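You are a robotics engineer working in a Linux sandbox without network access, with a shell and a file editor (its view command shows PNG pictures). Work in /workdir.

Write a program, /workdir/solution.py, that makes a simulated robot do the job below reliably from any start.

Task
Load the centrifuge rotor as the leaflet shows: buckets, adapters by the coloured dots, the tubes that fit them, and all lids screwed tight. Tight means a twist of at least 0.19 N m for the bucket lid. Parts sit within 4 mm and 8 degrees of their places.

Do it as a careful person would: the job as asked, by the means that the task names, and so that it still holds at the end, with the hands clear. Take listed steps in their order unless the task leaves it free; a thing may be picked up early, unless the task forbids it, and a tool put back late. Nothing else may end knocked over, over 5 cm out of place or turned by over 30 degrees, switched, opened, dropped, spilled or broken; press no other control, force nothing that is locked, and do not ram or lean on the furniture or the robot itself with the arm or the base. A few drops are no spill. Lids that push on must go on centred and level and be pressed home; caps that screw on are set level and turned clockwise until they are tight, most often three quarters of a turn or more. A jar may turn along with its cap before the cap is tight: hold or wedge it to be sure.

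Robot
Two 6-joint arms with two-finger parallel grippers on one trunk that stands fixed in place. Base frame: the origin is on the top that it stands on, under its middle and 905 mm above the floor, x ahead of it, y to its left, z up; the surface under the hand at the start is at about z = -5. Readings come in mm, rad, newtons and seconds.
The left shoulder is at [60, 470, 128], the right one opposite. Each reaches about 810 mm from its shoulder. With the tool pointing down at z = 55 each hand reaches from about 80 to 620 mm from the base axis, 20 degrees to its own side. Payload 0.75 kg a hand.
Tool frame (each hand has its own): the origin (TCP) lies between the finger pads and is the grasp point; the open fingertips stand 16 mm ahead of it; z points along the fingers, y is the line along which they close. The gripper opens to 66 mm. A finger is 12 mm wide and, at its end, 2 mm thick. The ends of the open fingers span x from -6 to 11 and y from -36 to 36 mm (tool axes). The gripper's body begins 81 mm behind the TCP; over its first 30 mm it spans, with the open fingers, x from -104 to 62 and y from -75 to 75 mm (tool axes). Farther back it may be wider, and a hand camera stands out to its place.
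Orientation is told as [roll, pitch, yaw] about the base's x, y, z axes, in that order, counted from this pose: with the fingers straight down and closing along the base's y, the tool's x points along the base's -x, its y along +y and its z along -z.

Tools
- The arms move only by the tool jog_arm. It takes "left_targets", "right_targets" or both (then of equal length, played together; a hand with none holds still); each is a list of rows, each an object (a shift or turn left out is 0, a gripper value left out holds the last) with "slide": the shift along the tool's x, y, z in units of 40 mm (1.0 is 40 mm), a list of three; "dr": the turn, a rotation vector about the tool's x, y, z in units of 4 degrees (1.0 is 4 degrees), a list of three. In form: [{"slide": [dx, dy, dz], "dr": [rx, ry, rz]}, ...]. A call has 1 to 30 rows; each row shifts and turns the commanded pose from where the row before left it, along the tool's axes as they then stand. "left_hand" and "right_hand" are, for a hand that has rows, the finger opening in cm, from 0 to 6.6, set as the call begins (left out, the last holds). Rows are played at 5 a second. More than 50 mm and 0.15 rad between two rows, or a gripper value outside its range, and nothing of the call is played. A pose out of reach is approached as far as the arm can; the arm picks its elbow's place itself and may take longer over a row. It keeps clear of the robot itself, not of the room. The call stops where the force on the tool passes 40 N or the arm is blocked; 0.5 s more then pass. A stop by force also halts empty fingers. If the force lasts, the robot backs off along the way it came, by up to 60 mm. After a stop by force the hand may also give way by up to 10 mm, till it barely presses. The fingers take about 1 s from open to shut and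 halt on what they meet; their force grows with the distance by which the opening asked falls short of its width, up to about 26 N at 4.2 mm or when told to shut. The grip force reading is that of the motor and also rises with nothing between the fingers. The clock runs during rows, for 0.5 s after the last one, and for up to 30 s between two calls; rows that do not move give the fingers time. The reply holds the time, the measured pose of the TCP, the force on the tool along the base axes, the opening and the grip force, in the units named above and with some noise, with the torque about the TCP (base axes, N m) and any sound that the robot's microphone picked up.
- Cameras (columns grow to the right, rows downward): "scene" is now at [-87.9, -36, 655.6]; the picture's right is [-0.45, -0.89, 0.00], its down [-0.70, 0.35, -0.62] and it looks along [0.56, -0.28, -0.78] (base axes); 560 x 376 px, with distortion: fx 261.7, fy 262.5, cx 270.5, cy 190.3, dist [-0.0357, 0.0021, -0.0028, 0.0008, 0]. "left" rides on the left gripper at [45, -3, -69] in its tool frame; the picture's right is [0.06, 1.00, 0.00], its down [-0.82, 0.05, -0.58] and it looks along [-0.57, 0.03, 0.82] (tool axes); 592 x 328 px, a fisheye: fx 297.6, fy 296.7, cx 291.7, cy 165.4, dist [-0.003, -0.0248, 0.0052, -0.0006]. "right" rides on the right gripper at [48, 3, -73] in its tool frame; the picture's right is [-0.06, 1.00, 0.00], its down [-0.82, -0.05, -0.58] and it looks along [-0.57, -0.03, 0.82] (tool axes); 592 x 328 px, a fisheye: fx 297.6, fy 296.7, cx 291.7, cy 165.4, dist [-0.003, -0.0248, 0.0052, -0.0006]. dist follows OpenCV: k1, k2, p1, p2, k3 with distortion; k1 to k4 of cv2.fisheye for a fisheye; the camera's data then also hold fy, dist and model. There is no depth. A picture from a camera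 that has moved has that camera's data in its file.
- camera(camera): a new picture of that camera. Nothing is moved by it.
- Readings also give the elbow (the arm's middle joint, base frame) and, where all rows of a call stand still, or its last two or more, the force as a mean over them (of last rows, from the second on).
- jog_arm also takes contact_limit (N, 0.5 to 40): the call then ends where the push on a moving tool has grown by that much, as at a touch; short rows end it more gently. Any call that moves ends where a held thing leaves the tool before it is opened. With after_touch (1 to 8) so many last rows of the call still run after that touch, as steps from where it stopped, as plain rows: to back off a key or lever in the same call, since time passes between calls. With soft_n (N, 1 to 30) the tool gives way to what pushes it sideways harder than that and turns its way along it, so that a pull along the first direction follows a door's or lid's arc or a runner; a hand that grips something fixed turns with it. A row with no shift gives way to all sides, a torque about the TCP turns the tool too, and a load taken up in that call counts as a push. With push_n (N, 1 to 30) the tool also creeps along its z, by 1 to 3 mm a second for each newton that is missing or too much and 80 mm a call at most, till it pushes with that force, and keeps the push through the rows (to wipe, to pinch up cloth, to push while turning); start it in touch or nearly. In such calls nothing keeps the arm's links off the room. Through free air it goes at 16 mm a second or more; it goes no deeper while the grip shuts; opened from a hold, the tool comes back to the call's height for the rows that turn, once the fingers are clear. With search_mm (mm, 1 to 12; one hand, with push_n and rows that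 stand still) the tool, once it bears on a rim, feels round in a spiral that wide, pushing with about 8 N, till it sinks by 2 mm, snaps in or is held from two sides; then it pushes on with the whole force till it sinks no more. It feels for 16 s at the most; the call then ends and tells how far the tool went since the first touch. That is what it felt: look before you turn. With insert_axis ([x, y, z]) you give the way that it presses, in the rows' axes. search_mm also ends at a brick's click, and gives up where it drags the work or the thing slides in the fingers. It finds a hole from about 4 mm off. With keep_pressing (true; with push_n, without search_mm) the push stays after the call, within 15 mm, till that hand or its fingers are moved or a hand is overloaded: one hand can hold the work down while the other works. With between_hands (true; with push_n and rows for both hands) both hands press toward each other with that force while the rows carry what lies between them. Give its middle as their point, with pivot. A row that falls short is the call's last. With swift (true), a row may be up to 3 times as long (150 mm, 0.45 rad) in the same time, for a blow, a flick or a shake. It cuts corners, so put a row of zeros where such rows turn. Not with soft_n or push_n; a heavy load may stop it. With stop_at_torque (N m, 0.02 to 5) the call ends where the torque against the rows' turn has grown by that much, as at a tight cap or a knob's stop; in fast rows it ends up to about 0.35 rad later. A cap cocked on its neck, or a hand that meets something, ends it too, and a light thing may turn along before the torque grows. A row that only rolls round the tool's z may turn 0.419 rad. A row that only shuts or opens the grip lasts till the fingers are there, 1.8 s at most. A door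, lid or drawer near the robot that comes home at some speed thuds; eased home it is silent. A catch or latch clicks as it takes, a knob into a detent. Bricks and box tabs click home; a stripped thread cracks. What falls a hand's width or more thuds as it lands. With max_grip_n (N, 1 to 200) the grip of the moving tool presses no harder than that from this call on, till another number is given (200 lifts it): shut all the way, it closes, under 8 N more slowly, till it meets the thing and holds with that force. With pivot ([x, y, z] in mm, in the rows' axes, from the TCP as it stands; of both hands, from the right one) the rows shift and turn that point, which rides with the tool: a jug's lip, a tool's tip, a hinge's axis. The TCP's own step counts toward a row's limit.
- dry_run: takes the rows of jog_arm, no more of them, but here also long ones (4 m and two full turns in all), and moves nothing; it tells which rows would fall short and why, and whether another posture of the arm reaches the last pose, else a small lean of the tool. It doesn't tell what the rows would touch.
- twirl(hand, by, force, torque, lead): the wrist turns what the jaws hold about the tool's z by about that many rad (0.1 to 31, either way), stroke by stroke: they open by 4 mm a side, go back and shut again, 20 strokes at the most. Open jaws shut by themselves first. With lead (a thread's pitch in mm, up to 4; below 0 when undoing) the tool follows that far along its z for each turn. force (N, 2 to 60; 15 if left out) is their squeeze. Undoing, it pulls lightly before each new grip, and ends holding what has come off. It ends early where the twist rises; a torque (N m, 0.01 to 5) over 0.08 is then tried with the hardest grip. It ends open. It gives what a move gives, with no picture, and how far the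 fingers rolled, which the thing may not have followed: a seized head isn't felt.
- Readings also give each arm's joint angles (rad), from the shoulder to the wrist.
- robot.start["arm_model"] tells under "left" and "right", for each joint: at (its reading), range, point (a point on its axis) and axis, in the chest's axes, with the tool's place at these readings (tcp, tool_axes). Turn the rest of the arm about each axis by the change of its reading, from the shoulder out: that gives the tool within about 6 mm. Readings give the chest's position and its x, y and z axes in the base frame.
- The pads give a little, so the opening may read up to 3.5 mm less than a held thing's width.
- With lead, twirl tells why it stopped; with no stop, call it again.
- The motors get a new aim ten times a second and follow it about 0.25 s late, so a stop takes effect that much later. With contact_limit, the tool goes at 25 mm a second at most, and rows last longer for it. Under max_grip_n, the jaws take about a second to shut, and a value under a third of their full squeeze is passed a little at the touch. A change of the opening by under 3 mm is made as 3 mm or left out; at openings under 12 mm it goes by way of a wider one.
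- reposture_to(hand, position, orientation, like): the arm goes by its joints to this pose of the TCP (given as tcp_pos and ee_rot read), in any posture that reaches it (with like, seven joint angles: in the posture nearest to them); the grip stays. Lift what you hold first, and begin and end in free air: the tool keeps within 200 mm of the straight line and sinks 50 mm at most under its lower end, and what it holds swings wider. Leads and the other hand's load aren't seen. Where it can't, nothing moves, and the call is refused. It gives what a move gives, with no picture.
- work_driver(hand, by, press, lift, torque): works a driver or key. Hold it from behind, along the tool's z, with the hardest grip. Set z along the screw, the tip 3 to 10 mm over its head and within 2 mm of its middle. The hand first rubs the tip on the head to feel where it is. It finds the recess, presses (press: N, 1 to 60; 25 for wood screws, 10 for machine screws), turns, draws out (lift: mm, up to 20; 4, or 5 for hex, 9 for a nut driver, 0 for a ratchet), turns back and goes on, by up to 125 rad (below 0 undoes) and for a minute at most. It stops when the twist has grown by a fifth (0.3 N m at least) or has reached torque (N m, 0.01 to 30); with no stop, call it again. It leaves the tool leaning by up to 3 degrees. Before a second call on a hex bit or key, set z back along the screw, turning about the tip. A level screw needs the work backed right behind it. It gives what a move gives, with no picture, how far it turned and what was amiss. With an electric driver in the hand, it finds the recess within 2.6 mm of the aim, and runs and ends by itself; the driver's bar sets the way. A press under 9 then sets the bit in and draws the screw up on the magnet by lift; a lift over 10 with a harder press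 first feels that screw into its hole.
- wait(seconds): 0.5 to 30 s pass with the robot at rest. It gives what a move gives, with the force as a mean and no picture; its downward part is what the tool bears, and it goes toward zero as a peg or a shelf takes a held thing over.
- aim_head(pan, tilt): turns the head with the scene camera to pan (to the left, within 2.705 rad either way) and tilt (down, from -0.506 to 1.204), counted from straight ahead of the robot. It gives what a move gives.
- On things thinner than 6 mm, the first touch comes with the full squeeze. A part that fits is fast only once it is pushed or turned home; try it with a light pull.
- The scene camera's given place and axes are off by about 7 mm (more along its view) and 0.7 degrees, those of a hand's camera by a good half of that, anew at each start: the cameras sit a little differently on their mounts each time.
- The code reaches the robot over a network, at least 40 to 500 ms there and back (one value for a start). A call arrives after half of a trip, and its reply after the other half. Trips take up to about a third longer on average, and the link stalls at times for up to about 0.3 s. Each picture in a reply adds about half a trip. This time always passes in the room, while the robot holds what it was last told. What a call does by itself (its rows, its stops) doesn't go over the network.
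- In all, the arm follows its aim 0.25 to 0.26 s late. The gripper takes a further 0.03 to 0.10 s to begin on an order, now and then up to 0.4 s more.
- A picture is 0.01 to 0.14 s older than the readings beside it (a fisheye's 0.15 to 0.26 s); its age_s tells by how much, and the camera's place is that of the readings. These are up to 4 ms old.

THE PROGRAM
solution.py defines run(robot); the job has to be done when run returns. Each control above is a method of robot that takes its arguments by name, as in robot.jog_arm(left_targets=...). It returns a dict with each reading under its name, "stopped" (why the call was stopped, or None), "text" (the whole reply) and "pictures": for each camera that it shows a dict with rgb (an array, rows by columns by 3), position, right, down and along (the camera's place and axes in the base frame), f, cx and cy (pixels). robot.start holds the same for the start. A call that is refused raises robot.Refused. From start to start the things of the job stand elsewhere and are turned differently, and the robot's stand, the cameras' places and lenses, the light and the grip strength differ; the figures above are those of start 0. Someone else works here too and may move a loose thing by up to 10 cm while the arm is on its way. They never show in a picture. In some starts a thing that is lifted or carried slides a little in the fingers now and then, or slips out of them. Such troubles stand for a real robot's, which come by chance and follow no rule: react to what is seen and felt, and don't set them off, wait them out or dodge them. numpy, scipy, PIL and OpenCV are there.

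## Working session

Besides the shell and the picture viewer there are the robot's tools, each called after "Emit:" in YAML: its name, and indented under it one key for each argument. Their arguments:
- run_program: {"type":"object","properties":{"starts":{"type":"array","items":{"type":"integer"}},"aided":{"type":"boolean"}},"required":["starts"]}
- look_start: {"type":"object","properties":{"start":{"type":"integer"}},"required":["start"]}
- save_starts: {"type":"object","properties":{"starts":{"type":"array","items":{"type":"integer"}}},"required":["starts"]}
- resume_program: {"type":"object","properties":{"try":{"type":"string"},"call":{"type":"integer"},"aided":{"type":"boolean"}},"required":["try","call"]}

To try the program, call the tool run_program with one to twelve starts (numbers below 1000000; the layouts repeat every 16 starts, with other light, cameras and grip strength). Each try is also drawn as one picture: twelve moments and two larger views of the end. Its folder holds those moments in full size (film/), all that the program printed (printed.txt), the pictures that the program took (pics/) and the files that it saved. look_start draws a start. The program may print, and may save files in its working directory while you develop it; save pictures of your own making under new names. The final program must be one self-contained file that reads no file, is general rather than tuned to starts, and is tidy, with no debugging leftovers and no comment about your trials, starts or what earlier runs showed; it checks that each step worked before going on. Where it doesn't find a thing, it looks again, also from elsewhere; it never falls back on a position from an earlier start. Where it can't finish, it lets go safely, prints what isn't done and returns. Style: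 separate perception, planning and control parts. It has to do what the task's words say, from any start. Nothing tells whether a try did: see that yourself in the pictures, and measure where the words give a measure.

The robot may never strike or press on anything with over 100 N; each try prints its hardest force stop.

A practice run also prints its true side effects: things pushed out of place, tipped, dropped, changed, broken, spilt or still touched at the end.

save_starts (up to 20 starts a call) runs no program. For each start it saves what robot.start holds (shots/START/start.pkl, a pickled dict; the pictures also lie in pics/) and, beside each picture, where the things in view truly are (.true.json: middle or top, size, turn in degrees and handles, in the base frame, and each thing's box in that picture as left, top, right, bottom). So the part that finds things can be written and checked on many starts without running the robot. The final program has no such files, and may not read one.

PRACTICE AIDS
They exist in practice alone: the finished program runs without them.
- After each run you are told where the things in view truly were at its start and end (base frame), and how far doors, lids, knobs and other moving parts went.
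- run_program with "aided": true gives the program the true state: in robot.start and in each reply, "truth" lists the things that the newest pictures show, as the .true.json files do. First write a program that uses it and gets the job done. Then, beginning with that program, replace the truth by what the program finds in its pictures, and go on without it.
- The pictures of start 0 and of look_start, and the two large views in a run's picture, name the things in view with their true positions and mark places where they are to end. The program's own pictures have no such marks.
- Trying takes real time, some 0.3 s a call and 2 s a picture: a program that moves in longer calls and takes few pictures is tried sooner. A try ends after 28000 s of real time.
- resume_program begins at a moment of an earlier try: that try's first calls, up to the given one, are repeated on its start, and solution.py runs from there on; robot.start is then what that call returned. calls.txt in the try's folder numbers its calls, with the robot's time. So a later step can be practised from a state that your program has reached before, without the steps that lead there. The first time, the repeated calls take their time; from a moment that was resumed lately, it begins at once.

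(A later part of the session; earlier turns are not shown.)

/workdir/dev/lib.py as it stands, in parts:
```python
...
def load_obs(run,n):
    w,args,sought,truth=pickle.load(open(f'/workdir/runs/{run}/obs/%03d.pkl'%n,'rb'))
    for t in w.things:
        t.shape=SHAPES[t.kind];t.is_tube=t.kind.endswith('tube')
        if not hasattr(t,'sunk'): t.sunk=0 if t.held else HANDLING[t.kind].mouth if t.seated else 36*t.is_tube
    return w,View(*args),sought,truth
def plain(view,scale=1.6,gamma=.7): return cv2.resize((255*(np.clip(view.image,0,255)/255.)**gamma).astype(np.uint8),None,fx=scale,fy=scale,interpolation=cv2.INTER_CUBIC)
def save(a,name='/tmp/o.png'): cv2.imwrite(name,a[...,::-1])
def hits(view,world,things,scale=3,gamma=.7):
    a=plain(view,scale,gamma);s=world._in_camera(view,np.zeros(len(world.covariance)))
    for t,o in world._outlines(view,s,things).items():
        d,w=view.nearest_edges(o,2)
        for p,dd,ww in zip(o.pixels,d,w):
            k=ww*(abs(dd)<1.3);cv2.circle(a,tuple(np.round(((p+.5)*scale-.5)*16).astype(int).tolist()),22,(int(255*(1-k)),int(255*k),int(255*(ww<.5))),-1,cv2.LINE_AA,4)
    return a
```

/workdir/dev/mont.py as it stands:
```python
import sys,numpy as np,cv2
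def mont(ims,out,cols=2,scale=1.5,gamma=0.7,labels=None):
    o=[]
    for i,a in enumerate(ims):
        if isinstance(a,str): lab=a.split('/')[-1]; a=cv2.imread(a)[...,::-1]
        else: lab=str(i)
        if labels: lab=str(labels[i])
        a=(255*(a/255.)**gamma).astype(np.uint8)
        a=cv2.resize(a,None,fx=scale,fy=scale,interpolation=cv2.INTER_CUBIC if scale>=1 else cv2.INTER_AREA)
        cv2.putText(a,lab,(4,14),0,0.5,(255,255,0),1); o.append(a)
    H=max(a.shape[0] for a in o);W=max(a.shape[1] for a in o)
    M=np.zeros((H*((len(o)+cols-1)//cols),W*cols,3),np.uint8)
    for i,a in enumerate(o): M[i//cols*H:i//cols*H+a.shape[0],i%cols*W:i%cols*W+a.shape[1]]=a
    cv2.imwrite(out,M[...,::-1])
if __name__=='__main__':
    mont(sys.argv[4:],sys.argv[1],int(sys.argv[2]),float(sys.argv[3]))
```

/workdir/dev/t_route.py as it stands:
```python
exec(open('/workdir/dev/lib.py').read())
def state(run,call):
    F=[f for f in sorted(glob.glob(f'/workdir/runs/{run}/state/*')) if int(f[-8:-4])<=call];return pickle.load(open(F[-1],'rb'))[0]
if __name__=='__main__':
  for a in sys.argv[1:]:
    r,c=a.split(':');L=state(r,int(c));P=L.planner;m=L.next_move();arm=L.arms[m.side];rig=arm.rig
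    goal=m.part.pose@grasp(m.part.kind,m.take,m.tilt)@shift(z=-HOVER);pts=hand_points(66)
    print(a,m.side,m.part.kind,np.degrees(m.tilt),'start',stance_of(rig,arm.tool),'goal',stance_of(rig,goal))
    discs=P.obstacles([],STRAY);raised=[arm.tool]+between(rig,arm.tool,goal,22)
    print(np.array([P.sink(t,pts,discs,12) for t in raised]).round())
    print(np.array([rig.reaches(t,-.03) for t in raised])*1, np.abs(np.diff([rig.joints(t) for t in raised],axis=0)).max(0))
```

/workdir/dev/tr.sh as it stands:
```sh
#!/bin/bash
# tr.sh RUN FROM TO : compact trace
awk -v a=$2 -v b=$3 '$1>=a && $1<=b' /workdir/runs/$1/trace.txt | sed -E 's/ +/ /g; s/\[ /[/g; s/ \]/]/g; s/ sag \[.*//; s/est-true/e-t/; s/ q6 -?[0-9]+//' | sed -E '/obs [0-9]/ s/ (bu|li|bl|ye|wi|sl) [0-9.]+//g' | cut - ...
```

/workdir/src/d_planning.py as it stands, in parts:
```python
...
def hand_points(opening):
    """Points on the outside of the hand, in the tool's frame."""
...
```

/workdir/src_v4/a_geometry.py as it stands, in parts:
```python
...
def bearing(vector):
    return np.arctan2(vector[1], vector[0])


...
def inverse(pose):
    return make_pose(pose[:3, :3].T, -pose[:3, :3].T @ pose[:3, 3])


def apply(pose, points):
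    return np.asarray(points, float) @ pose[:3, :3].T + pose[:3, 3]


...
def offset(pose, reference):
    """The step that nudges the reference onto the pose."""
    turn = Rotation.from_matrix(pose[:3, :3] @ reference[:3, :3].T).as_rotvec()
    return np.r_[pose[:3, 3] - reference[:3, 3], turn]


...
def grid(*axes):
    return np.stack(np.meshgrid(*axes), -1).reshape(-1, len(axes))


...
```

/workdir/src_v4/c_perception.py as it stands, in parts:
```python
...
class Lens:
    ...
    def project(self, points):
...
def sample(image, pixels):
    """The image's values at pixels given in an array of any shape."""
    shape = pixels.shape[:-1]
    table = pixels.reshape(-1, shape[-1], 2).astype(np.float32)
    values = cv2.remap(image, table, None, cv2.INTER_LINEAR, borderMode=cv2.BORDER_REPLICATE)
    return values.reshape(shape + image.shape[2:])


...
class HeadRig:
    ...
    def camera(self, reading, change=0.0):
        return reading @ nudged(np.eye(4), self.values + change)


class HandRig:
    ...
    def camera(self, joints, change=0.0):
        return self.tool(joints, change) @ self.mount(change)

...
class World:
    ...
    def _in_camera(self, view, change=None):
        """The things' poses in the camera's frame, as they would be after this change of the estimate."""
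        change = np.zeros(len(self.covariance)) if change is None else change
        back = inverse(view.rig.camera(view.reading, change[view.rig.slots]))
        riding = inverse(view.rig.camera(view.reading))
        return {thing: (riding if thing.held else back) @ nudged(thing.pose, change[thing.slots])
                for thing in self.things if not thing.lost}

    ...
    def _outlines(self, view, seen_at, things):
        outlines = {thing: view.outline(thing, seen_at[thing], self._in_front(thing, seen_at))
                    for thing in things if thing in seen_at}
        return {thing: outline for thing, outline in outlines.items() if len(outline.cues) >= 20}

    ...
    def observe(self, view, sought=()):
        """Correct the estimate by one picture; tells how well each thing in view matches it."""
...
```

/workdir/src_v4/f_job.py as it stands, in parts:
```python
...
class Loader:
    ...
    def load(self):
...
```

View /tmp/o.png

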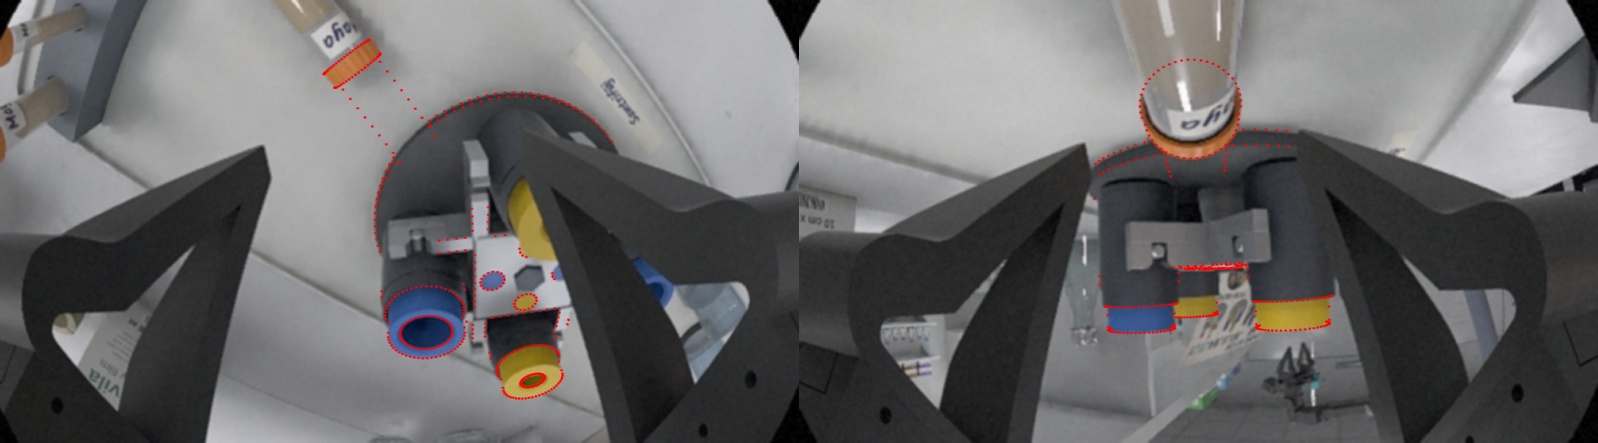

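```bash
cd /workdir && cat > dev/hit.py <<'E'
"""hit.py RUN:N ... : crops around the sought thing with edge hits"""
exec(open('/workdir/dev/lib.py').read())
o=dict(a.split('=') for a in sys.argv[1:] if '=' in a);ims=[];S=int(o.get('size',380))
for a in sys.argv[1:]:
    if '=' in a: continue
    r,n=a.split(':');w,v,sought,T=load_obs(r if '_' in r else '018_start'+r,int(n));m=w.observe(v,sought);t=sought[0];t.misses=0
    px=w._outlines(v,w._in_camera(v),[t])[t].pixels;c=(px.max(0)+px.min(0))/2;h=np.ptp(px,axis=0).max()*.7;s=S/2/h
    im=np.pad(hits(v,w,[t],s),((S,S),(S,S),(0,0)));x,y=(c*s+S/2).astype(int);im=im[y:y+S,x:x+S].copy();cv2.putText(im,'%s %.2f'%(a,m.get(t,0)),(4,16),0,.55,(255,255,0),2);ims.append(im)
k=int(o.get('cols',4));ims+=[0*ims[0]]*(-len(ims)%k);save(np.vstack([np.hstack(ims[i:i+k]) for i in range(0,len(ims),k)]))
E
grep -E "\*" runs/018_start15/trace.txt | awk '$1>=426 && $1<=440' | cut -c1-60; dev/tr.sh 018_start7 387 462 | cut -c1-170 | grep -v -E "> advance|obs [0-9]+ ro [0-9.]+$" | sed -n 4,75p;  python3 dev/hit.py 13:135 14:124 14:126 14:128 14:130 14:134 14:137 14:143
```

```text
 440        obs 154 ro 0.88 bl 0.39 wi 0.88 bu 0.27 li 0.57 
 387 > recover
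 389 go r 6 [301.3 -192.9 262.5] err [-1.8 -2.4 11.9] [1.3 -1.3 0.1] F [-8.6 -10.8 -9.7] Tz -0.02 w 0.0
 390 > find_again lid
 390 > find_on_bench lid
 391 go r 13 [242.9 -412.8 295.8] err [1.4 1. 0.8] [0.2 -0.1 0.2] F [9.4 5.1 6.1] Tz 0.01 w 0.0
 392 go r 11 [205.1 -594.7 293.4] err [-0.3 -2.3 -1.6] [-0. 0. -0.3] F [-5.9 7. -8.3] Tz -0.02 w 0.0
 393 obs 137 search lid [302.9 -189.3] [397.1 -46.8 27.2] ax [-0.1 -1. 0.]
 395 go r 30 [365.9 -83.2 201.6] err [-1.3 1.2 1.6] [0.1 -0.2 0.4] F [16.9 20.9 8.4] Tz 0.01 w 66.0
 396 obs 138 search lid [397.1 -46.8] [393.9 -46. 27.2] ax [-0.1 -1. -0.]
 397 go r 8 [388.1 -81.4 151.5] err [0.2 0.1 4.3] [0.5 -0.4 -0.1] F [13.1 16.3 6.] Tz -0.02 w 66.0
 398 obs 139 li* 0.78
 398 lid moved [-0.7 -0.2 0.7] [0.3 -0. 0.2] at [397.2 -15.8 27.9] e-t [2.3 3.8 4.7] tilt 90.3/90 yaw 173
 399 > take right lid tilt -60 cost 28.30 slot [415.0, -66.0, 0]
 400 go r 8 [388.2 -86.6 83.2] err [-0.1 0.5 -0.5] [-0. 0.1 -0.] F [2.7 2.2 5.5] Tz 0.02 w 66.0
 401 obs 141 li* 0.77
 401 lid moved [-0.4 0.1 -0.3] [-0.7 0.1 0.1] at [396.9 -16. 28.3] e-t [2.1 3.6 5.6] tilt 89.5/90 yaw 173
 402 go r 3 [388.3 -77.2 64.9] err [-1.2 -1.3 -1.2] [-0.3 0.2 0.2] F [-9.8 -10.6 0.4] Tz -0.04 w 66.0
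 403 obs 142 li* 0.79
 403 lid moved [-0.1 -0.6 -0.4] [-2.2 0.3 0.2] at [396.8 -16.6 28.] e-t [2.1 3.1 6.4] tilt 87.3/90 yaw 173
 404 go r 7 [392. -58.6 37.4] err [0.4 1. -0.4] [0.2 -0.5 0.1] F [-10.7 -10.6 1.3] Tz 0.00 w 66.0
 406 go r 4 [391.4 -58.3 61.1] err [-0.5 0.1 -1.4] [-0.2 0.1 0.3] F [-2.2 -1.4 -9.6] Tz -0.01 w 55.9 foot 51.4 e-t [2.9 3.1 6.] tilt 87.1/90 yaw 174
 407 obs 143 li* 0.83
 407 lid moved [-0.8 0.1 -0.4] [0. -0.2 0.7] at [395.5 -16.4 51.1] e-t [2.4 3.2 5.6] tilt 87.2/90 yaw 174
 407 > set_down
 408 go r 28 [382. -39. 57.8] err [0.3 0.6 0.5] [0.2 0.2 -0.3] F [2.7 5.6 5.2] Tz 0.01 w 55.9 foot 49.6 e-t [2.4 3.8 5.7] tilt 89.7/92 yaw 49
 409 obs 144 ro 1.00 li* 0.62
 409 lid moved [0.6 0.5 -0.4] [0.2 0.7 1.] at [416. -64.6 49.2] e-t [2.7 3.9 5.7] tilt 89.1/92 yaw 49
 410 go r 3 [382. -40.3 40.7] err [0.4 -0.7 -2.8] [-0.4 0.3 0.3] F [-2.1 -6.7 2.1] Tz 0.02 w 55.9 foot 32.4 e-t [2.6 4.5 6.4] tilt 90.0/93 yaw 48
 411 go r 2 [382. -39.6 38.9] err [0.5 -0.1 4.4] [-0.4 0. 0.4] F [1.5 5.5 11.3] Tz 0.19 w 55.9 foot 30.8 e-t [2.8 4.2 5.7] tilt 90.2/93 yaw 47
 413 go r 6 [365.2 -24.3 77.4] err [0.9 -0.5 3.8] [-0.7 0.6 0.3] F [-1.1 -3.9 -7.7] Tz -0.07 w 66.0
 414 obs 145 ro 0.97 li* 0.71
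 414 lid moved [4.4 1.6 0.8] [-0.6 -0.7 -2.6] at [420.3 -63.9 28.] e-t [3. 3.8 4.5] tilt 91.0/90 yaw 51
 416 go r 24 [241.1 -413.7 295.8] err [-0.4 0.2 0.8] [0.1 -0. 0.2] F [9.3 4.5 6.7] Tz -0.06 w 66.0
 417 go r 11 [206.6 -594.7 294.3] err [1.3 -2.3 -0.7] [0.5 0.1 -0.1] F [-5.9 7.4 -8.7] Tz -0.01 w 66.0
 417 > take left lid tilt 45 cost 2.80 slot [357.0, 11.0, 1]
 419 go l 34 [350.4 -8.8 72.1] err [-2.7 -2. 0.3] [-0.2 0.3 -0.1] F [0.3 -0.9 3.9] Tz 0.06 w 66.0
 420 obs 147 ro 0.97 li* 0.63
 420 lid moved [1.3 0.3 -0.2] [0.9 1.1 1.1] at [421.6 -63.6 27.8] e-t [3.9 3.7 5.1] tilt 89.5/90 yaw 51
 421 go l 4 [367.9 -19.5 67.1] err [2.3 -1.6 8.3] [-0.6 -0.7 0.] F [-3.9 11.6 6.] Tz -0.13 w 66.0
 422 obs 148 ro 0.95 li* 0.64
 422 lid moved [1.1 -1.1 -0.4] [-1.2 -1.5 -0.6] at [422.8 -64.7 27.4] e-t [5.2 2.9 3.6] tilt 91.4/90 yaw 51
 423 go l 9 [395.9 -42.1 75.7] err [10.5 -8.6 43.2] [-4.1 -2. 0.3] F [0.6 4.1 27.5] Tz 0.07 w 66.0
 423 SETBACK the fingers do not get round the lid
 423 > recover
 424 go l 4 [375.2 -25.7 78.3] err [-3.3 1.1 -16.4] [1.4 0.7 -0.3] F [7. -9.9 6.1] Tz -0.09 w 66.0
 425 > take left lid tilt 45 cost 2.80 slot [357.0, 11.0, 1]
 426 go l 7 [352.6 -9.3 70.4] err [-2.2 -1.6 -0.2] [0.3 0. -0.6] F [0.9 -3.7 22.2] Tz -0.12 w 66.0
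 427 obs 150 ro 0.98 li* 0.68
 427 lid moved [1. -1. -1.4] [0.5 0.6 -0.5] at [423.8 -65.6 26.2] e-t [6.4 2.2 2.8] tilt 90.7/90 yaw 51
 428 go l 4 [370.2 -21.8 73.9] err [2.1 -3.5 18.1] [-2. -1.3 0.1] F [-8.1 12.5 32.1] Tz -0.19 w 66.0
 429 obs 151 ro 0.89 li* 0.74
 429 lid moved [-0.5 0.5 0.2] [-0.6 -0.7 0.7] at [423.3 -65. 26.4] e-t [5.7 2.4 2.5] tilt 91.6/90 yaw 51
 430 STOPPED row 5 ( the force on the tool passed its limit at 40 N (t
 430 go l 10 [377.7 -27.7 76.8] err [-8. 6.3 45.4] [-2. -1.3 -0.6] F [1.6 -1.5 2.7] Tz -0.08 w 66.0
 430 SETBACK the left arm stopped: stopped in row 5 (left hand): the force on the tool passed its limit at 40 N (the readings are from after the stop); the commanded pose
 430 > recover
 431 go l 4 [360.6 -12.9 111.8] err [-0.1 -0. 15.2] [-1.7 -0.5 0.2] F [6. -13. -5.2] Tz -0.03 w 66.0
 434 go l 26 [240.5 413.8 295.] err [-1. -0.1 0.] [-0.9 -0.2 0.] F [7.2 -3.2 8.2] Tz -0.03 w 66.0
 435 go l 11 [203.9 594.8 294.9] err [-1.5 2.4 -0.1] [0.1 0.2 0.2] F [-4.8 -4.4 -7.1] Tz -0.07 w 66.0
 435 > take right lid tilt 45 cost 2.75 slot [391.0, -47.0, 1]
 437 go r 34 [350.5 -5.3 70.4] err [-4.6 3.2 1.1] [0.3 0.3 0.1] F [-0.4 -2.2 6.4] Tz 0.03 w 66.0
 438 obs 153 ro 0.95 li* 0.74
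 438 lid moved [0.2 -0.6 -1.] [0.5 0.7 0.2] at [423.5 -65.6 25.4] e-t [5.8 1.8 2.] tilt 90.7/90 yaw 51
 439 go r 4 [367.2 -16.5 66.] err [0.1 2.8 11.1] [1. -0.2 0.5] F [9. 25.5 5.6] Tz 0.20 w 66.0
 440 obs 154 ro 1.00 li* 0.77
 440 lid moved [-0.6 0.4 -0.1] [-0.3 -0.4 0.3] at [422.8 -65.2 25.3] e-t [5.1 2.1 1.7] tilt 91.2/90 yaw 51
 441 STOPPED row 10 the force on the tool passed its limit at 40 N (t
 441 go r 9 [377.4 -19.3 63.1] err [-7.6 15.2 32.4] [2.9 0.4 2.2] F [-4.6 -12.5 -1.1] Tz 0.06 w 66.0
 441 SETBACK the right arm stopped: stopped in row 10 (right hand): the force on the tool passed its limit at 40 N (the readings are from after the stop); the commanded p
 441 > recover
 442 go r 4 [360. -5.4 91.3] err [-0.3 1.9 6.7] [0.8 -0.6 0.1] F [-7.5 -22.8 -3.] Tz -0.02 w 66.0
 443 obs 155
```

View /tmp/o.png

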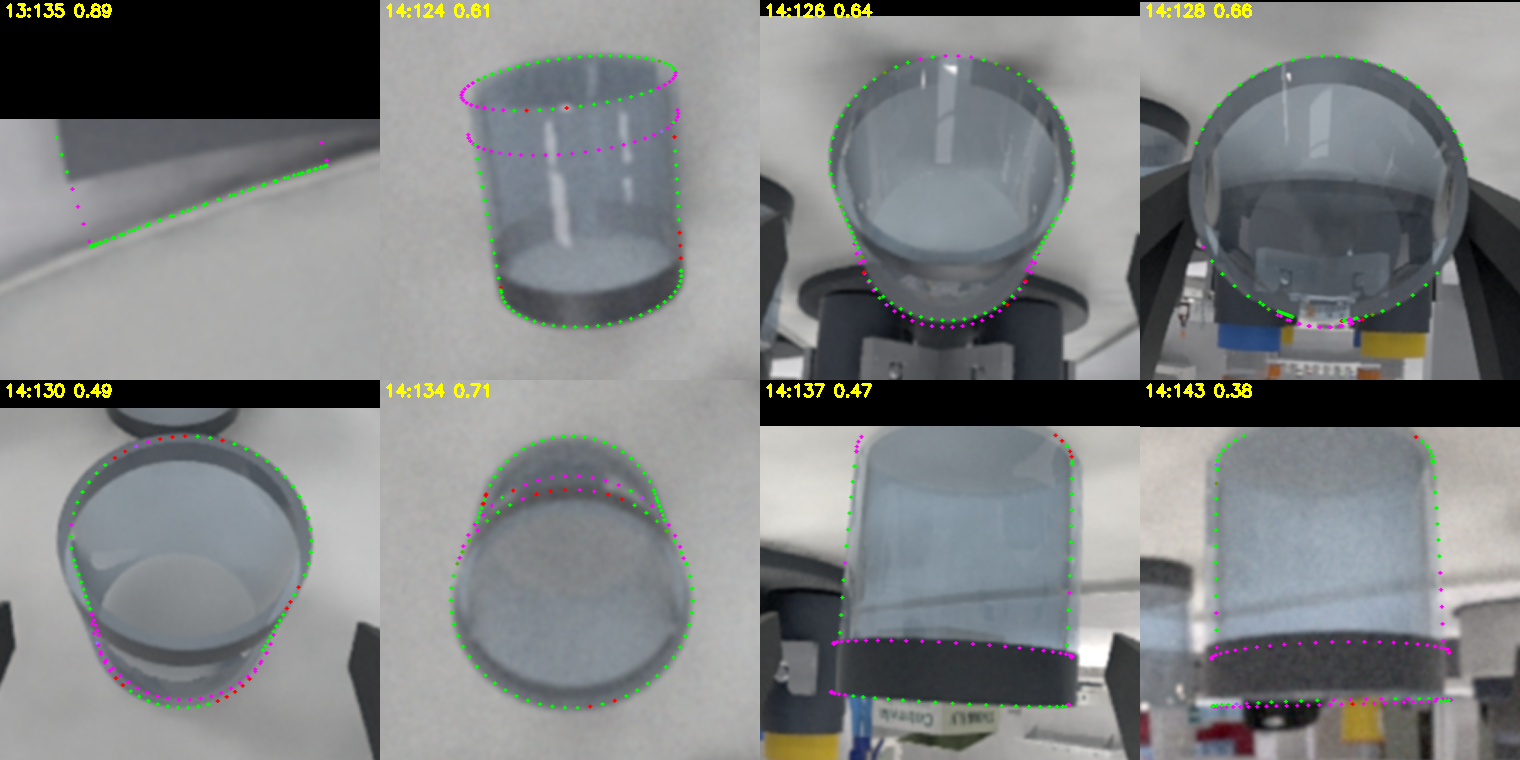

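```bash
cd /workdir && f(){ echo "== $1 $2"; dev/tr.sh 018_start$1 $2 $3 | grep -E "search.*ax|moved|\*|take|find_again|SETB" | sed -E 's/moved \[[^]]*\] \[[^]]*\]//' | cut -c1-150; }; f 0 66 99; f 0 146 158; f 0 205 217; f 2 77 88;  f 3 438 463; f 7 491 521; f 6 220 262
```

```text
== 0 66
 68 > find_again bucket
 86 obs 42 search bucket [227.6 19.2] [336.1 -124.3 24.5] ax [-1. -0.1 0.]
 90 obs 43 ro 0.87 bu* 0.51
 90 bucket  at [373.5 -119.9 27.9] e-t [12.1 -1. 3.7] tilt 90.4/90 yaw 80
 91 > find_again bucket
 94 obs 46 search bucket [310.8 -80.5] [308.7 -78. 39.] ax [0. 0. 1.]
 96 obs 47 search bucket [308.7 -78.] [309.2 -78.3 39.] ax [-0. 0. 1.]
 98 obs 48 bu* 0.73
 98 bucket  at [308.6 -76.3 0.1] e-t [10.6 1.7 1.1] tilt 0.0/2 yaw -0
 99 > take right bucket tilt 0 cost 2.91 slot [439.0, -365.0, 1]
== 0 146
 147 obs 73 ro 0.86 li* 0.70
 147 lid  at [228.4 -366.7 -0.] e-t [11.4 -0.7 0.6] tilt 0.0/0 yaw -161
 148 > find_again bucket
 151 obs 75 search bucket [335.2 -126.7] [472.4 -526.5 24.5] ax [-0.9 0.4 -0.] [335.4 -125.3 24.5] ax [-1. -0.2 0.]
 155 obs 77 search bucket [335.4 -125.3] [334.5 -125.6 24.5] ax [1. 0.2 0.]
 157 obs 78 ro 0.88 bu* 0.54
 157 bucket  at [295.5 -131.6 25.2] e-t [10.9 0. -0.] tilt 90.4/90 yaw -63
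 158 > take right bucket tilt 0 cost 0.02 slot 3
== 0 205
 205 > take right bucket tilt 15 cost 0.58 slot 2
 207 obs 98 bu* 0.04
 207 bucket  at [392. 26.5 0.1] e-t [64. 46.5 1.1] tilt 0.0/0 yaw -3
 208 > find_again bucket
 211 obs 100 search bucket [392. 26.5] [339.1 -19.1 39.] ax [0. 0. 1.] [711.7 -41.5 24.5] ax [0.1 -1. 0.]
 214 obs 101 search bucket [339.1 -19.1] [338.2 -20.4 39.] ax [-0. 0. 1.]
 216 obs 102 bu* 0.83
 216 bucket  at [338. -20. 2.2] e-t [9.9 -0.2 3.2] tilt 0.3/0 yaw -6
 217 > take right bucket tilt 0 cost 0.02 slot 2
== 2 77
 77 > take right bucket tilt 0 cost 0.05 slot 0
 79 obs 41 ro 0.84 bu* 0.01
 79 bucket  at [408.4 -96.7 1.7] e-t [-2.6 -43.8 7.7] tilt 0.2/0 yaw -13
 80 > find_again bucket
 83 obs 43 search bucket [408.4 -96.8] [416. -51.2 39.] ax [0. 0. 1.] [726.5 -15.4 24.5] ax [0.1 -1. 0.] [759.4 -19.8 24.5] ax [0.1 1. 0.] [306.8 351.
 85 obs 44 search bucket [416. -51.2] [413.5 -52. 39.] ax [0. 0. 1.]
 87 obs 45 bu* 0.79
 87 bucket  at [414.3 -51.5 0.2] e-t [3.2 1.6 6.2] tilt 0.2/0 yaw -11
 88 > take right bucket tilt 0 cost 0.03 slot 3
== 3 438
 439 obs 156 ro 0.93 li* 0.51
 439 lid  at [287.6 -388.4 83.7] e-t [-3.7 3.8 -2.7] tilt 1.4/0 yaw -45
 440 > find_again lid
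 443 obs 158 search lid [206.6 -81.9] [178.9 -13. 30.6] ax [0. -0. 1.]
 446 obs 159 search lid [178.9 -13.] [179.3 -13.2 30.6] ax [-0. -0. 1.]
 448 obs 160 li* 0.77
 448 lid  at [179.2 -13.4 -0.] e-t [-3.8 3.6 -3.4] tilt 0.0/0 yaw -78
 451 obs 162 ro 0.97 li* 0.44
 451 lid  at [287.8 -388.5 83.9] e-t [-3.2 3.5 -2.5] tilt 1.8/0 yaw -45
 462 obs 163 ro 0.99 li* 0.59
 462 lid  at [288.4 -388.9 81.6] e-t [-3.5 4. -2.9] tilt 1.6/0 yaw 43
 463 > take right lid tilt 0 cost 0.01 slot 1
== 7 491
 492 obs 169 ro 0.98 li* 0.58
 492 lid  at [360.2 -293.3 83.8] e-t [5. 3.4 5.4] tilt 1.6/0 yaw 58
 493 > find_again lid
 496 obs 171 search lid [234.3 105.5] [443.5 536.1 27.2] ax [0.4 0.9 -0.] [-84.1 43.8 27.2] ax [-0.3 -1. 0.]
 498 obs 172 search lid [234.3 105.5] [243.2 100.2 27.2] ax [-0.7 0.7 -0.] [364.7 153.4 27.2] ax [-0.2 1. -0.]
 500 obs 173 ro 0.87 li* 0.58
 500 lid  at [264.8 78.9 27.2] e-t [2. 4.4 4.2] tilt 90.0/90 yaw -134
 506 obs 175 ro 0.91 li* 0.53
 506 lid  at [360.3 -293.4 84.] e-t [5.5 3.3 5.6] tilt 2.4/0 yaw 58
 520 obs 176 ro 0.96 li* 0.63
 520 lid  at [360.9 -293.7 81.6] e-t [4.9 4. 5.1] tilt 1.5/0 yaw 133
 521 > take right lid tilt 0 cost 0.00 slot 1
== 6 220
 223 obs 93 ro 0.99 bl* 0.48
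 223 blue adapter  at [121.4 -148.6 28.] e-t [-2. -2.7 3.8] tilt 94.1/96 yaw 94
 224 > find_again blue adapter
 228 obs 95 search blue adapter [164.4 -161.6] [165.2 -164. 21.5] ax [-0.9 0.3 0.]
 230 obs 96 search blue adapter [165.2 -164.] [166. -163.2 21.5] ax [-0.9 0.4 0.]
 232 obs 97 ro 0.91 bl* 0.55
 232 blue adapter  at [208.9 -177.9 21.8] e-t [0.5 -3.2 3.1] tilt 87.0/96 yaw 94
 233 > take right blue adapter tilt 75 cost 30.01 slot [120.0, -149.0, 0]
 235 obs 99 ro 1.00 bl* 0.81
 235 blue adapter  at [207.6 -177.2 22.6] e-t [-1. -2.9 3.8] tilt 87.3/96 yaw 94
 237 obs 100 ro 0.86 bl* 0.92
 237 blue adapter  at [207.6 -177.1 23.4] e-t [-1. -2.8 4.3] tilt 87.5/96 yaw 94
 241 obs 101 ro 0.94 bl* 0.80
 241 blue adapter  at [207.4 -176.5 48.7] e-t [-1.1 -2.9 4.7] tilt 87.4/96 yaw 94
 244 obs 102 bl* 0.82
 244 blue adapter  at [121.1 -151. 43.9] e-t [-3.2 -2.4 4.1] tilt 89.7/94 yaw -94
 249 obs 103 bl* 0.66
 249 blue adapter  at [121.1 -145.8 25.2] e-t [-3.3 -2.2 2.3] tilt 92.5/84 yaw -127
 250 > take right blue adapter tilt 60 cost 4.10 slot [162.0, -163.0, 1]
 252 obs 105 ro 0.96 bl* 0.47
 252 blue adapter  at [120.8 -145.4 26.8] e-t [-3.7 -1.9 3.1] tilt 93.5/84 yaw -127
 253 > find_again blue adapter
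 256 obs 107 search blue adapter [163.6 -160.2] [165.4 -161.7 21.5] ax [-0.9 0.3 0.]
 258 obs 108 search blue adapter [165.4 -161.7] [166.1 -161. 21.5] ax [-0.9 0.4 0.]
 260 obs 109 ro 0.92 bl* 0.40
 260 blue adapter  at [208. -176.1 23.3] e-t [-1.3 -2.9 4.1] tilt 87.7/84 yaw -127
 262 obs 110 search blue adapter [163.6 -160.2] [165.8 -160.6 21.5] ax [-0.9 0.3 0.]
```

```bash
cd /workdir && dev/tr.sh 018_start15 316 365 | grep -E "\*" | cut -c1-40 | tr '\n' ';'; dev/tr.sh 018_start2 388 399 | grep -E "\*" | cut -c1-40| tr '\n' ';'; dev/tr.sh 018_start11 689 712 | grep -E "\*" | cut -c1-40| tr '\n' ';';  dev/tr.sh 018_start11 400 411 | cut -c1-170| tail -12; python3 dev/hit.py 11:113 11:115 6:93 6:97 6:105 6:109 0:43 0:78
```

```text
 326 obs 117 ro 0.86 sl* 0.75; 329 obs 119 sl* 0.58; 331 obs 120 sl* 0.57; 343 obs 124 ro 0.89 sl* 0.72; 346 obs 126 sl* 0.53; 348 obs 127 sl* 0.57; 352 obs 128 sl* 0.52; 355 obs 129 sl* 0.56; 363 obs 130 sl* 0.52; 398 obs 146 ro 0.97 sl* 0.69; 699 obs 269 ro 0.89 wi* 0.56; 702 obs 271 ro 0.93 wi* 0.69; 704 obs 272 ro 0.93 wi* 0.75; 404 > find_on_bench slim tube
 405 go r 17 [240.7 -414.7 294.5] err [-0.8 -0.9 -0.5] [-0. -0. 0.1] F [7. 1.1 2.9] Tz 0.04 w 43.7
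 406 go r 11 [202.8 -594.5 293.3] err [-2.5 -2.1 -1.7] [-0.2 -0.1 -0.6] F [-3.7 6.1 -6.4] Tz -0.01 w 43.7
 407 obs 151 search slim tube [322.3 -452.6] [465.4 -463.2 10.8] ax [0.3 1. -0.] [527.8 -798. 10.8] ax [0. 1. -0.]
 408 go r 17 [431.6 -417.4 208.7] err [0.7 2. 8.7] [0.5 -1.3 -0.9] F [-7.2 -0.1 13.5] Tz -0.09 w 65.8
 409 obs 152 search slim tube [478.4 -412.9]
 410 STOPPED row 8 ( the force on the tool passed its limit at 55 N (t
 410 go r 16 [438.4 -473.9 201.7] err [-16.1 228.4 18.6] [2.3 9.6 35.4] F [-5.2 -0.2 -4.6] Tz 0.04 w 65.8
 410 SETBACK the right arm stopped: stopped in row 8 (right hand): the force on the tool passed its limit at 55 N (the readings are from after the stop); the commanded po
 410 > recover
 411 go r 4 [435.6 -473.5 240.2] err [-0.4 0.7 8.6] [-0.2 -1. -0.] F [1.9 0. -6.8] Tz 0.02 w 65.8
 411 > advance t=858 wall 919
```

View /tmp/o.png

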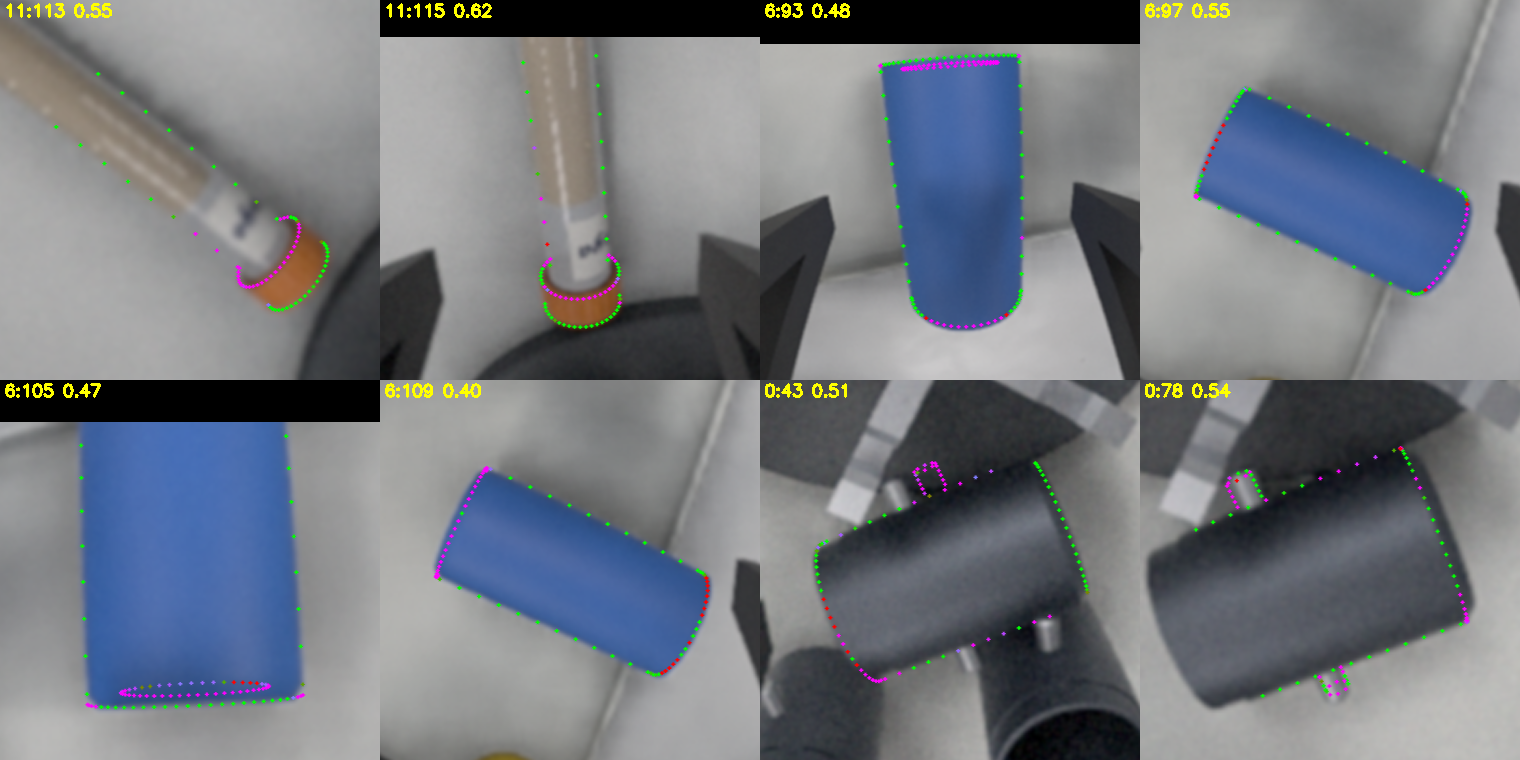

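```bash
cd /workdir && cat > /tmp/t1.py <<'E'
__name__='x';exec(open('/workdir/dev/t_route.py').read())
ims=[]
for r,c,n in (('018_start11',410,151),('018_start12',300,115),('018_start6',228,95),('018_start0',211,100)):
    L=state(r,c);P=L.planner;w,v,_,T=load_obs(r,n);a=plain(v,1.4);cam=inverse(v.rig.camera(v.reading))
    print(r,P.tray[:2,3],np.degrees(bearing(P.tray[:,0])))
    for u,z,col in ((230,295,(255,0,0)),(230,320,(0,255,0)),(160,0,(0,0,255)),(-160,0,(0,0,255)),(230,-4,(255,255,0))):
        for p in v.lens.project(apply(cam@P.tray,grid([u],np.arange(-700,701,25),[z]))): cv2.circle(a,tuple(int(x*1.4) for x in p),1,col,-1)
    ims.append(a)
    if '11' in r:
        log=pickle.load(open(f'/workdir/runs/{r}/log.pkl','rb'))
        for e in log:
            if e[1]=='ctl' and e[0] in(408,410):
                tool=L.arms['right'].rig.tool(e[4]);p=apply(inverse(P.tray)@tool,hand_points(66));print(e[0],tool[:3,3],tool[:3,0],tool[:3,2],p[np.argsort(-p[:,0])[:4]])
save(np.vstack([np.hstack(ims[:2]),np.hstack(ims[2:])]))
E
python3 /tmp/t1.py
```

```text
018_start11 [ 330.76 -282.7 ] -0.024670644285623815
408 [ 431.6  -417.36  208.68] [-0.99 -0.12 -0.02] [ 0.02  0.01 -1.  ] [[ 210.12 -154.08  291.99]
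 [ 208.8  -154.57  350.97]
 [ 202.43  -90.55  292.34]
 [ 201.11  -91.03  351.32]]
410 [ 438.36 -473.94  201.71] [-0.99 -0.09 -0.08] [ 0.08  0.01 -1.  ] [[ 211.2  -214.48  291.1 ]
 [ 206.47 -214.99  349.91]
 [ 205.66 -150.72  291.21]
 [ 200.93 -151.23  350.02]]
018_start12 [ 334.34 -242.04] 9.868644192807752
018_start6 [304.98  42.63] -8.63693024258727
018_start0 [ 329.51 -253.59] 4.532553428604713
```

View /tmp/o.png

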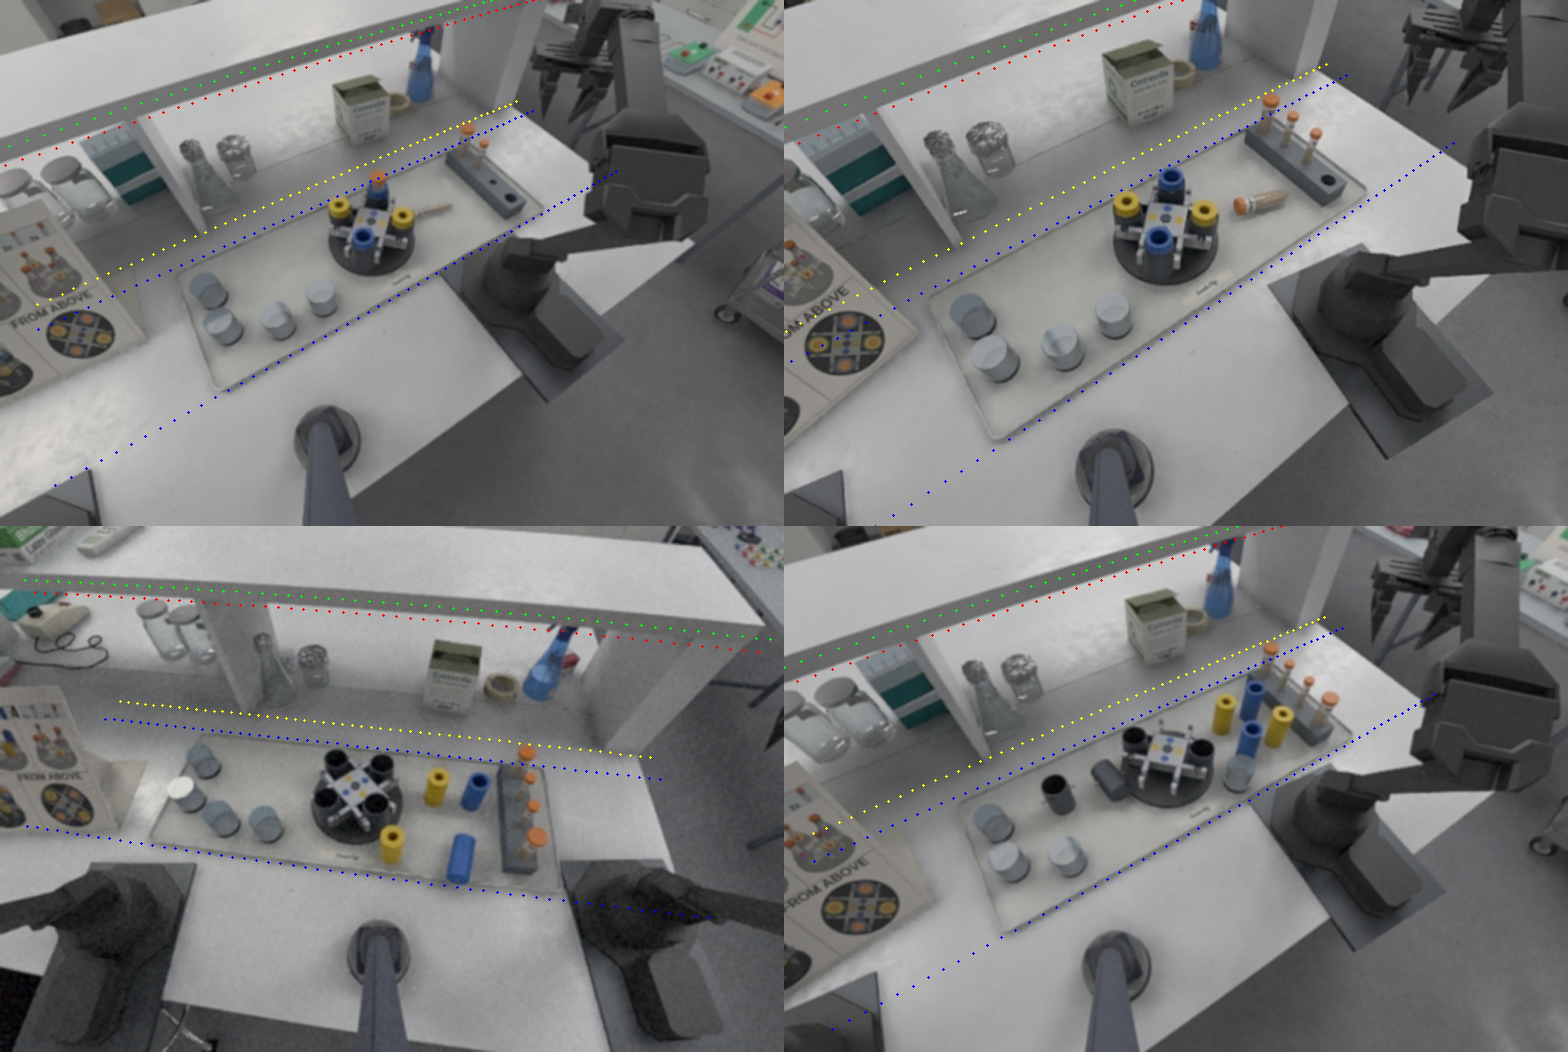

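```bash
cd /workdir && cat > /tmp/t2.py <<'E'
__name__='x';exec(open('/workdir/dev/t_route.py').read())
for d in sorted(glob.glob('/workdir/runs/01[78]_*')):
    r=d.split('/')[-1]
    L=state(r,9999);P=L.planner
    log=pickle.load(open(f'{d}/log.pkl','rb'));R=[]
    for i,e in enumerate(log):
        if e[1]=='ctl' and e[0]>10:
            rig=L.arms[e[2]].rig;tool=rig.tool(e[4]);p=apply(inverse(P.tray)@tool,hand_points(66));k=p[:,0].argmax()
            R.append((p[k,0],p[k,2],e[0],offset(tool,rig.tool(e[3][-1]))[2],log[i-1][3][e[2]+'_wrist_force'][2]))
    R.sort(reverse=True);out=[];
    for x in R:
        if x[0]>192 and all(abs(x[0]-y[0])>3 or abs(x[1]-y[1])>30 for y in out): out.append(x)
    print(r,' '.join('u%.0f z%.0f #%d e%.0f F%.0f;'%x for x in out[:5]))
E
python3 /tmp/t2.py
```

```text
017_start21 u243 z321 #69 e3 F-3; u229 z303 #64 e0 F3; u226 z286 #66 e-0 F2; u204 z273 #41 e1 F-4; u202 z241 #116 e1 F-8;
017_start25 u208 z341 #22 e-1 F3; u204 z311 #307 e-0 F-4; u201 z255 #311 e-1 F4; u200 z307 #313 e2 F-8;
017_start26 
017_start28 u206 z311 #284 e-1 F-5; u205 z248 #290 e1 F-9; u205 z199 #288 e0 F6;
017_start30 u212 z228 #310 e1 F6; u210 z309 #308 e-2 F3; u200 z266 #100 e-4 F-4;
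017_start31 u211 z257 #287 e0 F5; u211 z307 #289 e1 F-8; u210 z227 #285 e1 F6;
017_start33 u212 z338 #22 e-3 F-4; u207 z229 #368 e2 F6; u205 z303 #373 e-3 F-9;
017_start35 u202 z230 #324 e3 F6; u202 z306 #322 e-5 F-4; u201 z199 #326 e1 F6; u197 z267 #75 e-3 F-2;
017_start36 u197 z197 #358 e-1 F4; u196 z284 #355 e-0 F5; u196 z248 #360 e1 F-7;
017_start38 u197 z212 #79 e1 F2;
017_start39 u209 z304 #301 e-1 F-9; u209 z198 #299 e-1 F5; u208 z228 #297 e2 F8; u206 z309 #295 e-2 F-1; u200 z216 #81 e3 F-7;
017_start40 u215 z220 #77 e-1 F-7; u212 z350 #41 e1 F7; u200 z252 #67 e-3 F-6; u199 z206 #359 e-0 F7; u197 z256 #361 e1 F-8;
018_start0 u214 z216 #163 e1 F6; u213 z184 #161 e-2 F1; u213 z269 #159 e-1 F4; u204 z213 #180 e2 F-3; u201 z156 #184 e-0 F6;
018_start10 
018_start11 u215 z282 #418 e-5 F3; u211 z291 #410 e19 F-5; u209 z325 #603 e7 F-7; u203 z313 #368 e-9 F-4; u203 z283 #481 e2 F5;
018_start12 u202 z266 #75 e-3 F-4;
018_start13 u199 z212 #54 e2 F-3; u197 z266 #114 e-3 F-3; u195 z309 #269 e-2 F2; u194 z373 #22 e-2 F-5;
018_start14 u255 z153 #445 e-2 F2; u230 z213 #384 e0 F-2; u210 z256 #298 e-0 F6; u209 z307 #294 e-3 F-0; u207 z147 #658 e3 F-8;
018_start15 u210 z229 #278 e2 F6; u210 z308 #276 e-2 F1; u210 z198 #280 e-1 F6; u207 z368 #467 e0 F-7; u201 z239 #493 e3 F3;
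018_start2 u206 z311 #327 e-0 F-6; u204 z199 #331 e1 F5; u204 z249 #333 e1 F-8; u195 z271 #54 e1 F-7;
018_start3 u208 z310 #319 e-1 F1; u207 z226 #321 e-0 F5; u203 z215 #148 e1 F-2;
018_start6 u203 z214 #104 e2 F-3; u197 z272 #83 e2 F-2;
018_start7 u213 z229 #313 e3 F5; u212 z199 #315 e-0 F6; u210 z309 #311 e-1 F-2; u203 z217 #528 e-1 F-9; u203 z134 #526 e-0 F4;
018_start8 u213 z199 #372 e2 F5; u212 z257 #376 e1 F-9; u202 z269 #41 e-1 F-4; u201 z205 #445 e-2 F6; u200 z341 #22 e-1 F2;
```

```bash
cd /workdir && cat > /tmp/t3.py <<'E'
__name__='x';exec(open('/workdir/dev/t_route.py').read())
ims=[]
for d in sorted(glob.glob('/workdir/runs/01[678]_*'),key=lambda d:int(d.split('start')[1])%16):
    r=d.split('/')[-1]
    try: L=state(r,9999)
    except Exception as e: print(r,e);continue
    P=L.planner
    if getattr(P,'tray',None) is None: continue
    for n in range(22,60):
        w,v,_,T=load_obs(r,n)
        if not v.lens.fisheye: break
    cam=inverse(v.rig.camera(v.reading));G=grid(np.arange(170,300,1.),np.radians(np.arange(-8,8,.2)));vs=np.arange(-450,451,30)
    def px(z,du=0): return v.lens.project(apply(cam@P.tray,np.stack([G[:,:1]+du+np.tan(G[:,1:])*vs,0*G[:,:1]+vs,0*G[:,:1]+0*vs+z],-1)))
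    a,b=px(330,4),px(330,-4);ok=sample(v.usable,a)*sample(v.usable,b);sc=(np.clip((sample(v.image,a)-sample(v.image,b)).mean(-1),-10,40)*ok).sum(1);k=sc.argmax()
    print(r,int(r.split('start')[1])%16,'u %.0f yaw %.1f'%(G[k,0],np.degrees(G[k,1])),'at -335: %.0f  +270: %.0f'%(G[k,0]-335*G[k,1],G[k,0]+270*G[k,1]),'score %.0f/%d'%(sc[k],ok[k].sum()),'cam',v.rig.camera(v.reading)[:3,3].round())
E
python3 /tmp/t3.py
```

```text
018_start0 0 u 260 yaw -0.4 at -335: 262  +270: 258 score 883/23 cam [-98. -32. 648.]
016_start0 0 u 260 yaw -0.6 at -335: 264  +270: 257 score 892/23 cam [-98. -31. 648.]
017_start33 1 u 264 yaw -0.8 at -335: 269  +270: 260 score 1231/31 cam [-106.  -30.  651.]
016_start1 1 u 256 yaw -1.4 at -335: 264  +270: 249 score 1240/31 cam [-105.  -16.  660.]
018_start2 2 u 257 yaw -0.6 at -335: 261  +270: 254 score 827/21 cam [-96. -17. 654.]
016_start2 2 u 256 yaw -0.4 at -335: 258  +270: 254 score 809/21 cam [-95. -17. 654.]
018_start3 3 u 261 yaw -2.4 at -335: 275  +270: 250 score 560/14 cam [-112.  -31.  649.]
017_start35 3 u 258 yaw -2.2 at -335: 271  +270: 248 score 520/13 cam [-113.  -35.  645.]
016_start4 4 u 254 yaw -0.8 at -335: 259  +270: 250 score 1000/25 cam [-103.  -18.  650.]
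017_start36 4 u 260 yaw -2.2 at -335: 273  +270: 250 score 800/20 cam [-100.  -36.  642.]
016_start5 5 u 262 yaw -1.0 at -335: 268  +270: 257 score 1240/31 cam [-101.    3.  663.]
017_start21 5 u 255 yaw -1.2 at -335: 262  +270: 249 score 1240/31 cam [-94.   0. 649.]
016_start6 6 u 257 yaw -0.8 at -335: 262  +270: 253 score 1240/31 cam [-97.   0. 661.]
017_start38 6 u 257 yaw -1.2 at -335: 264  +270: 251 score 1240/31 cam [-99.  -2. 654.]
018_start6 6 u 259 yaw -1.0 at -335: 265  +270: 254 score 1240/31 cam [-97.   0. 661.]
018_start7 7 u 261 yaw -1.6 at -335: 270  +270: 253 score 1240/31 cam [-107.  -32.  649.]
017_start39 7 u 254 yaw -1.6 at -335: 263  +270: 246 score 560/14 cam [-101.  -22.  656.]
016_start8 8 u 256 yaw -1.4 at -335: 264  +270: 249 score 1240/31 cam [-90.  -5. 647.]
017_start40 8 u 257 yaw -1.2 at -335: 264  +270: 251 score 1240/31 cam [-95.   2. 657.]
018_start8 8 u 256 yaw -1.4 at -335: 264  +270: 249 score 1240/31 cam [-90.  -5. 647.]
017_start25 9 u 254 yaw -1.6 at -335: 263  +270: 246 score 1240/31 cam [-94. -10. 654.]
016_start10 10 u 254 yaw -1.2 at -335: 261  +270: 248 score 1240/31 cam [-92.  -3. 645.]
018_start10 10 u 255 yaw -1.2 at -335: 262  +270: 249 score 1240/31 cam [-91.  -3. 646.]
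017_start26 10 u 253 yaw -1.2 at -335: 260  +270: 247 score 1160/29 cam [-85.   7. 645.]
016_start11 11 u 259 yaw -2.0 at -335: 271  +270: 250 score 960/24 cam [-115.  -50.  660.]
018_start11 11 u 261 yaw -1.6 at -335: 270  +270: 253 score 1080/27 cam [-106.  -30.  653.]
017_start28 12 u 252 yaw -2.0 at -335: 264  +270: 243 score 520/13 cam [-100.  -21.  654.]
018_start12 12 u 254 yaw -2.2 at -335: 267  +270: 244 score 560/14 cam [-106.  -24.  660.]
016_start13 13 u 254 yaw -1.8 at -335: 265  +270: 246 score 1120/28 cam [-116.  -40.  656.]
018_start13 13 u 254 yaw -1.8 at -335: 265  +270: 246 score 1120/28 cam [-116.  -40.  656.]
017_start30 14 u 253 yaw -1.2 at -335: 260  +270: 247 score 640/16 cam [-98. -26. 640.]
018_start14 14 u 257 yaw -1.2 at -335: 264  +270: 251 score 1040/26 cam [-97. -18. 645.]
018_start15 15 u 257 yaw -2.4 at -335: 271  +270: 246 score 520/13 cam [-96. -21. 645.]
017_start31 15 u 251 yaw -0.2 at -335: 252  +270: 250 score 855/22 cam [-100.  -20.  658.]
```

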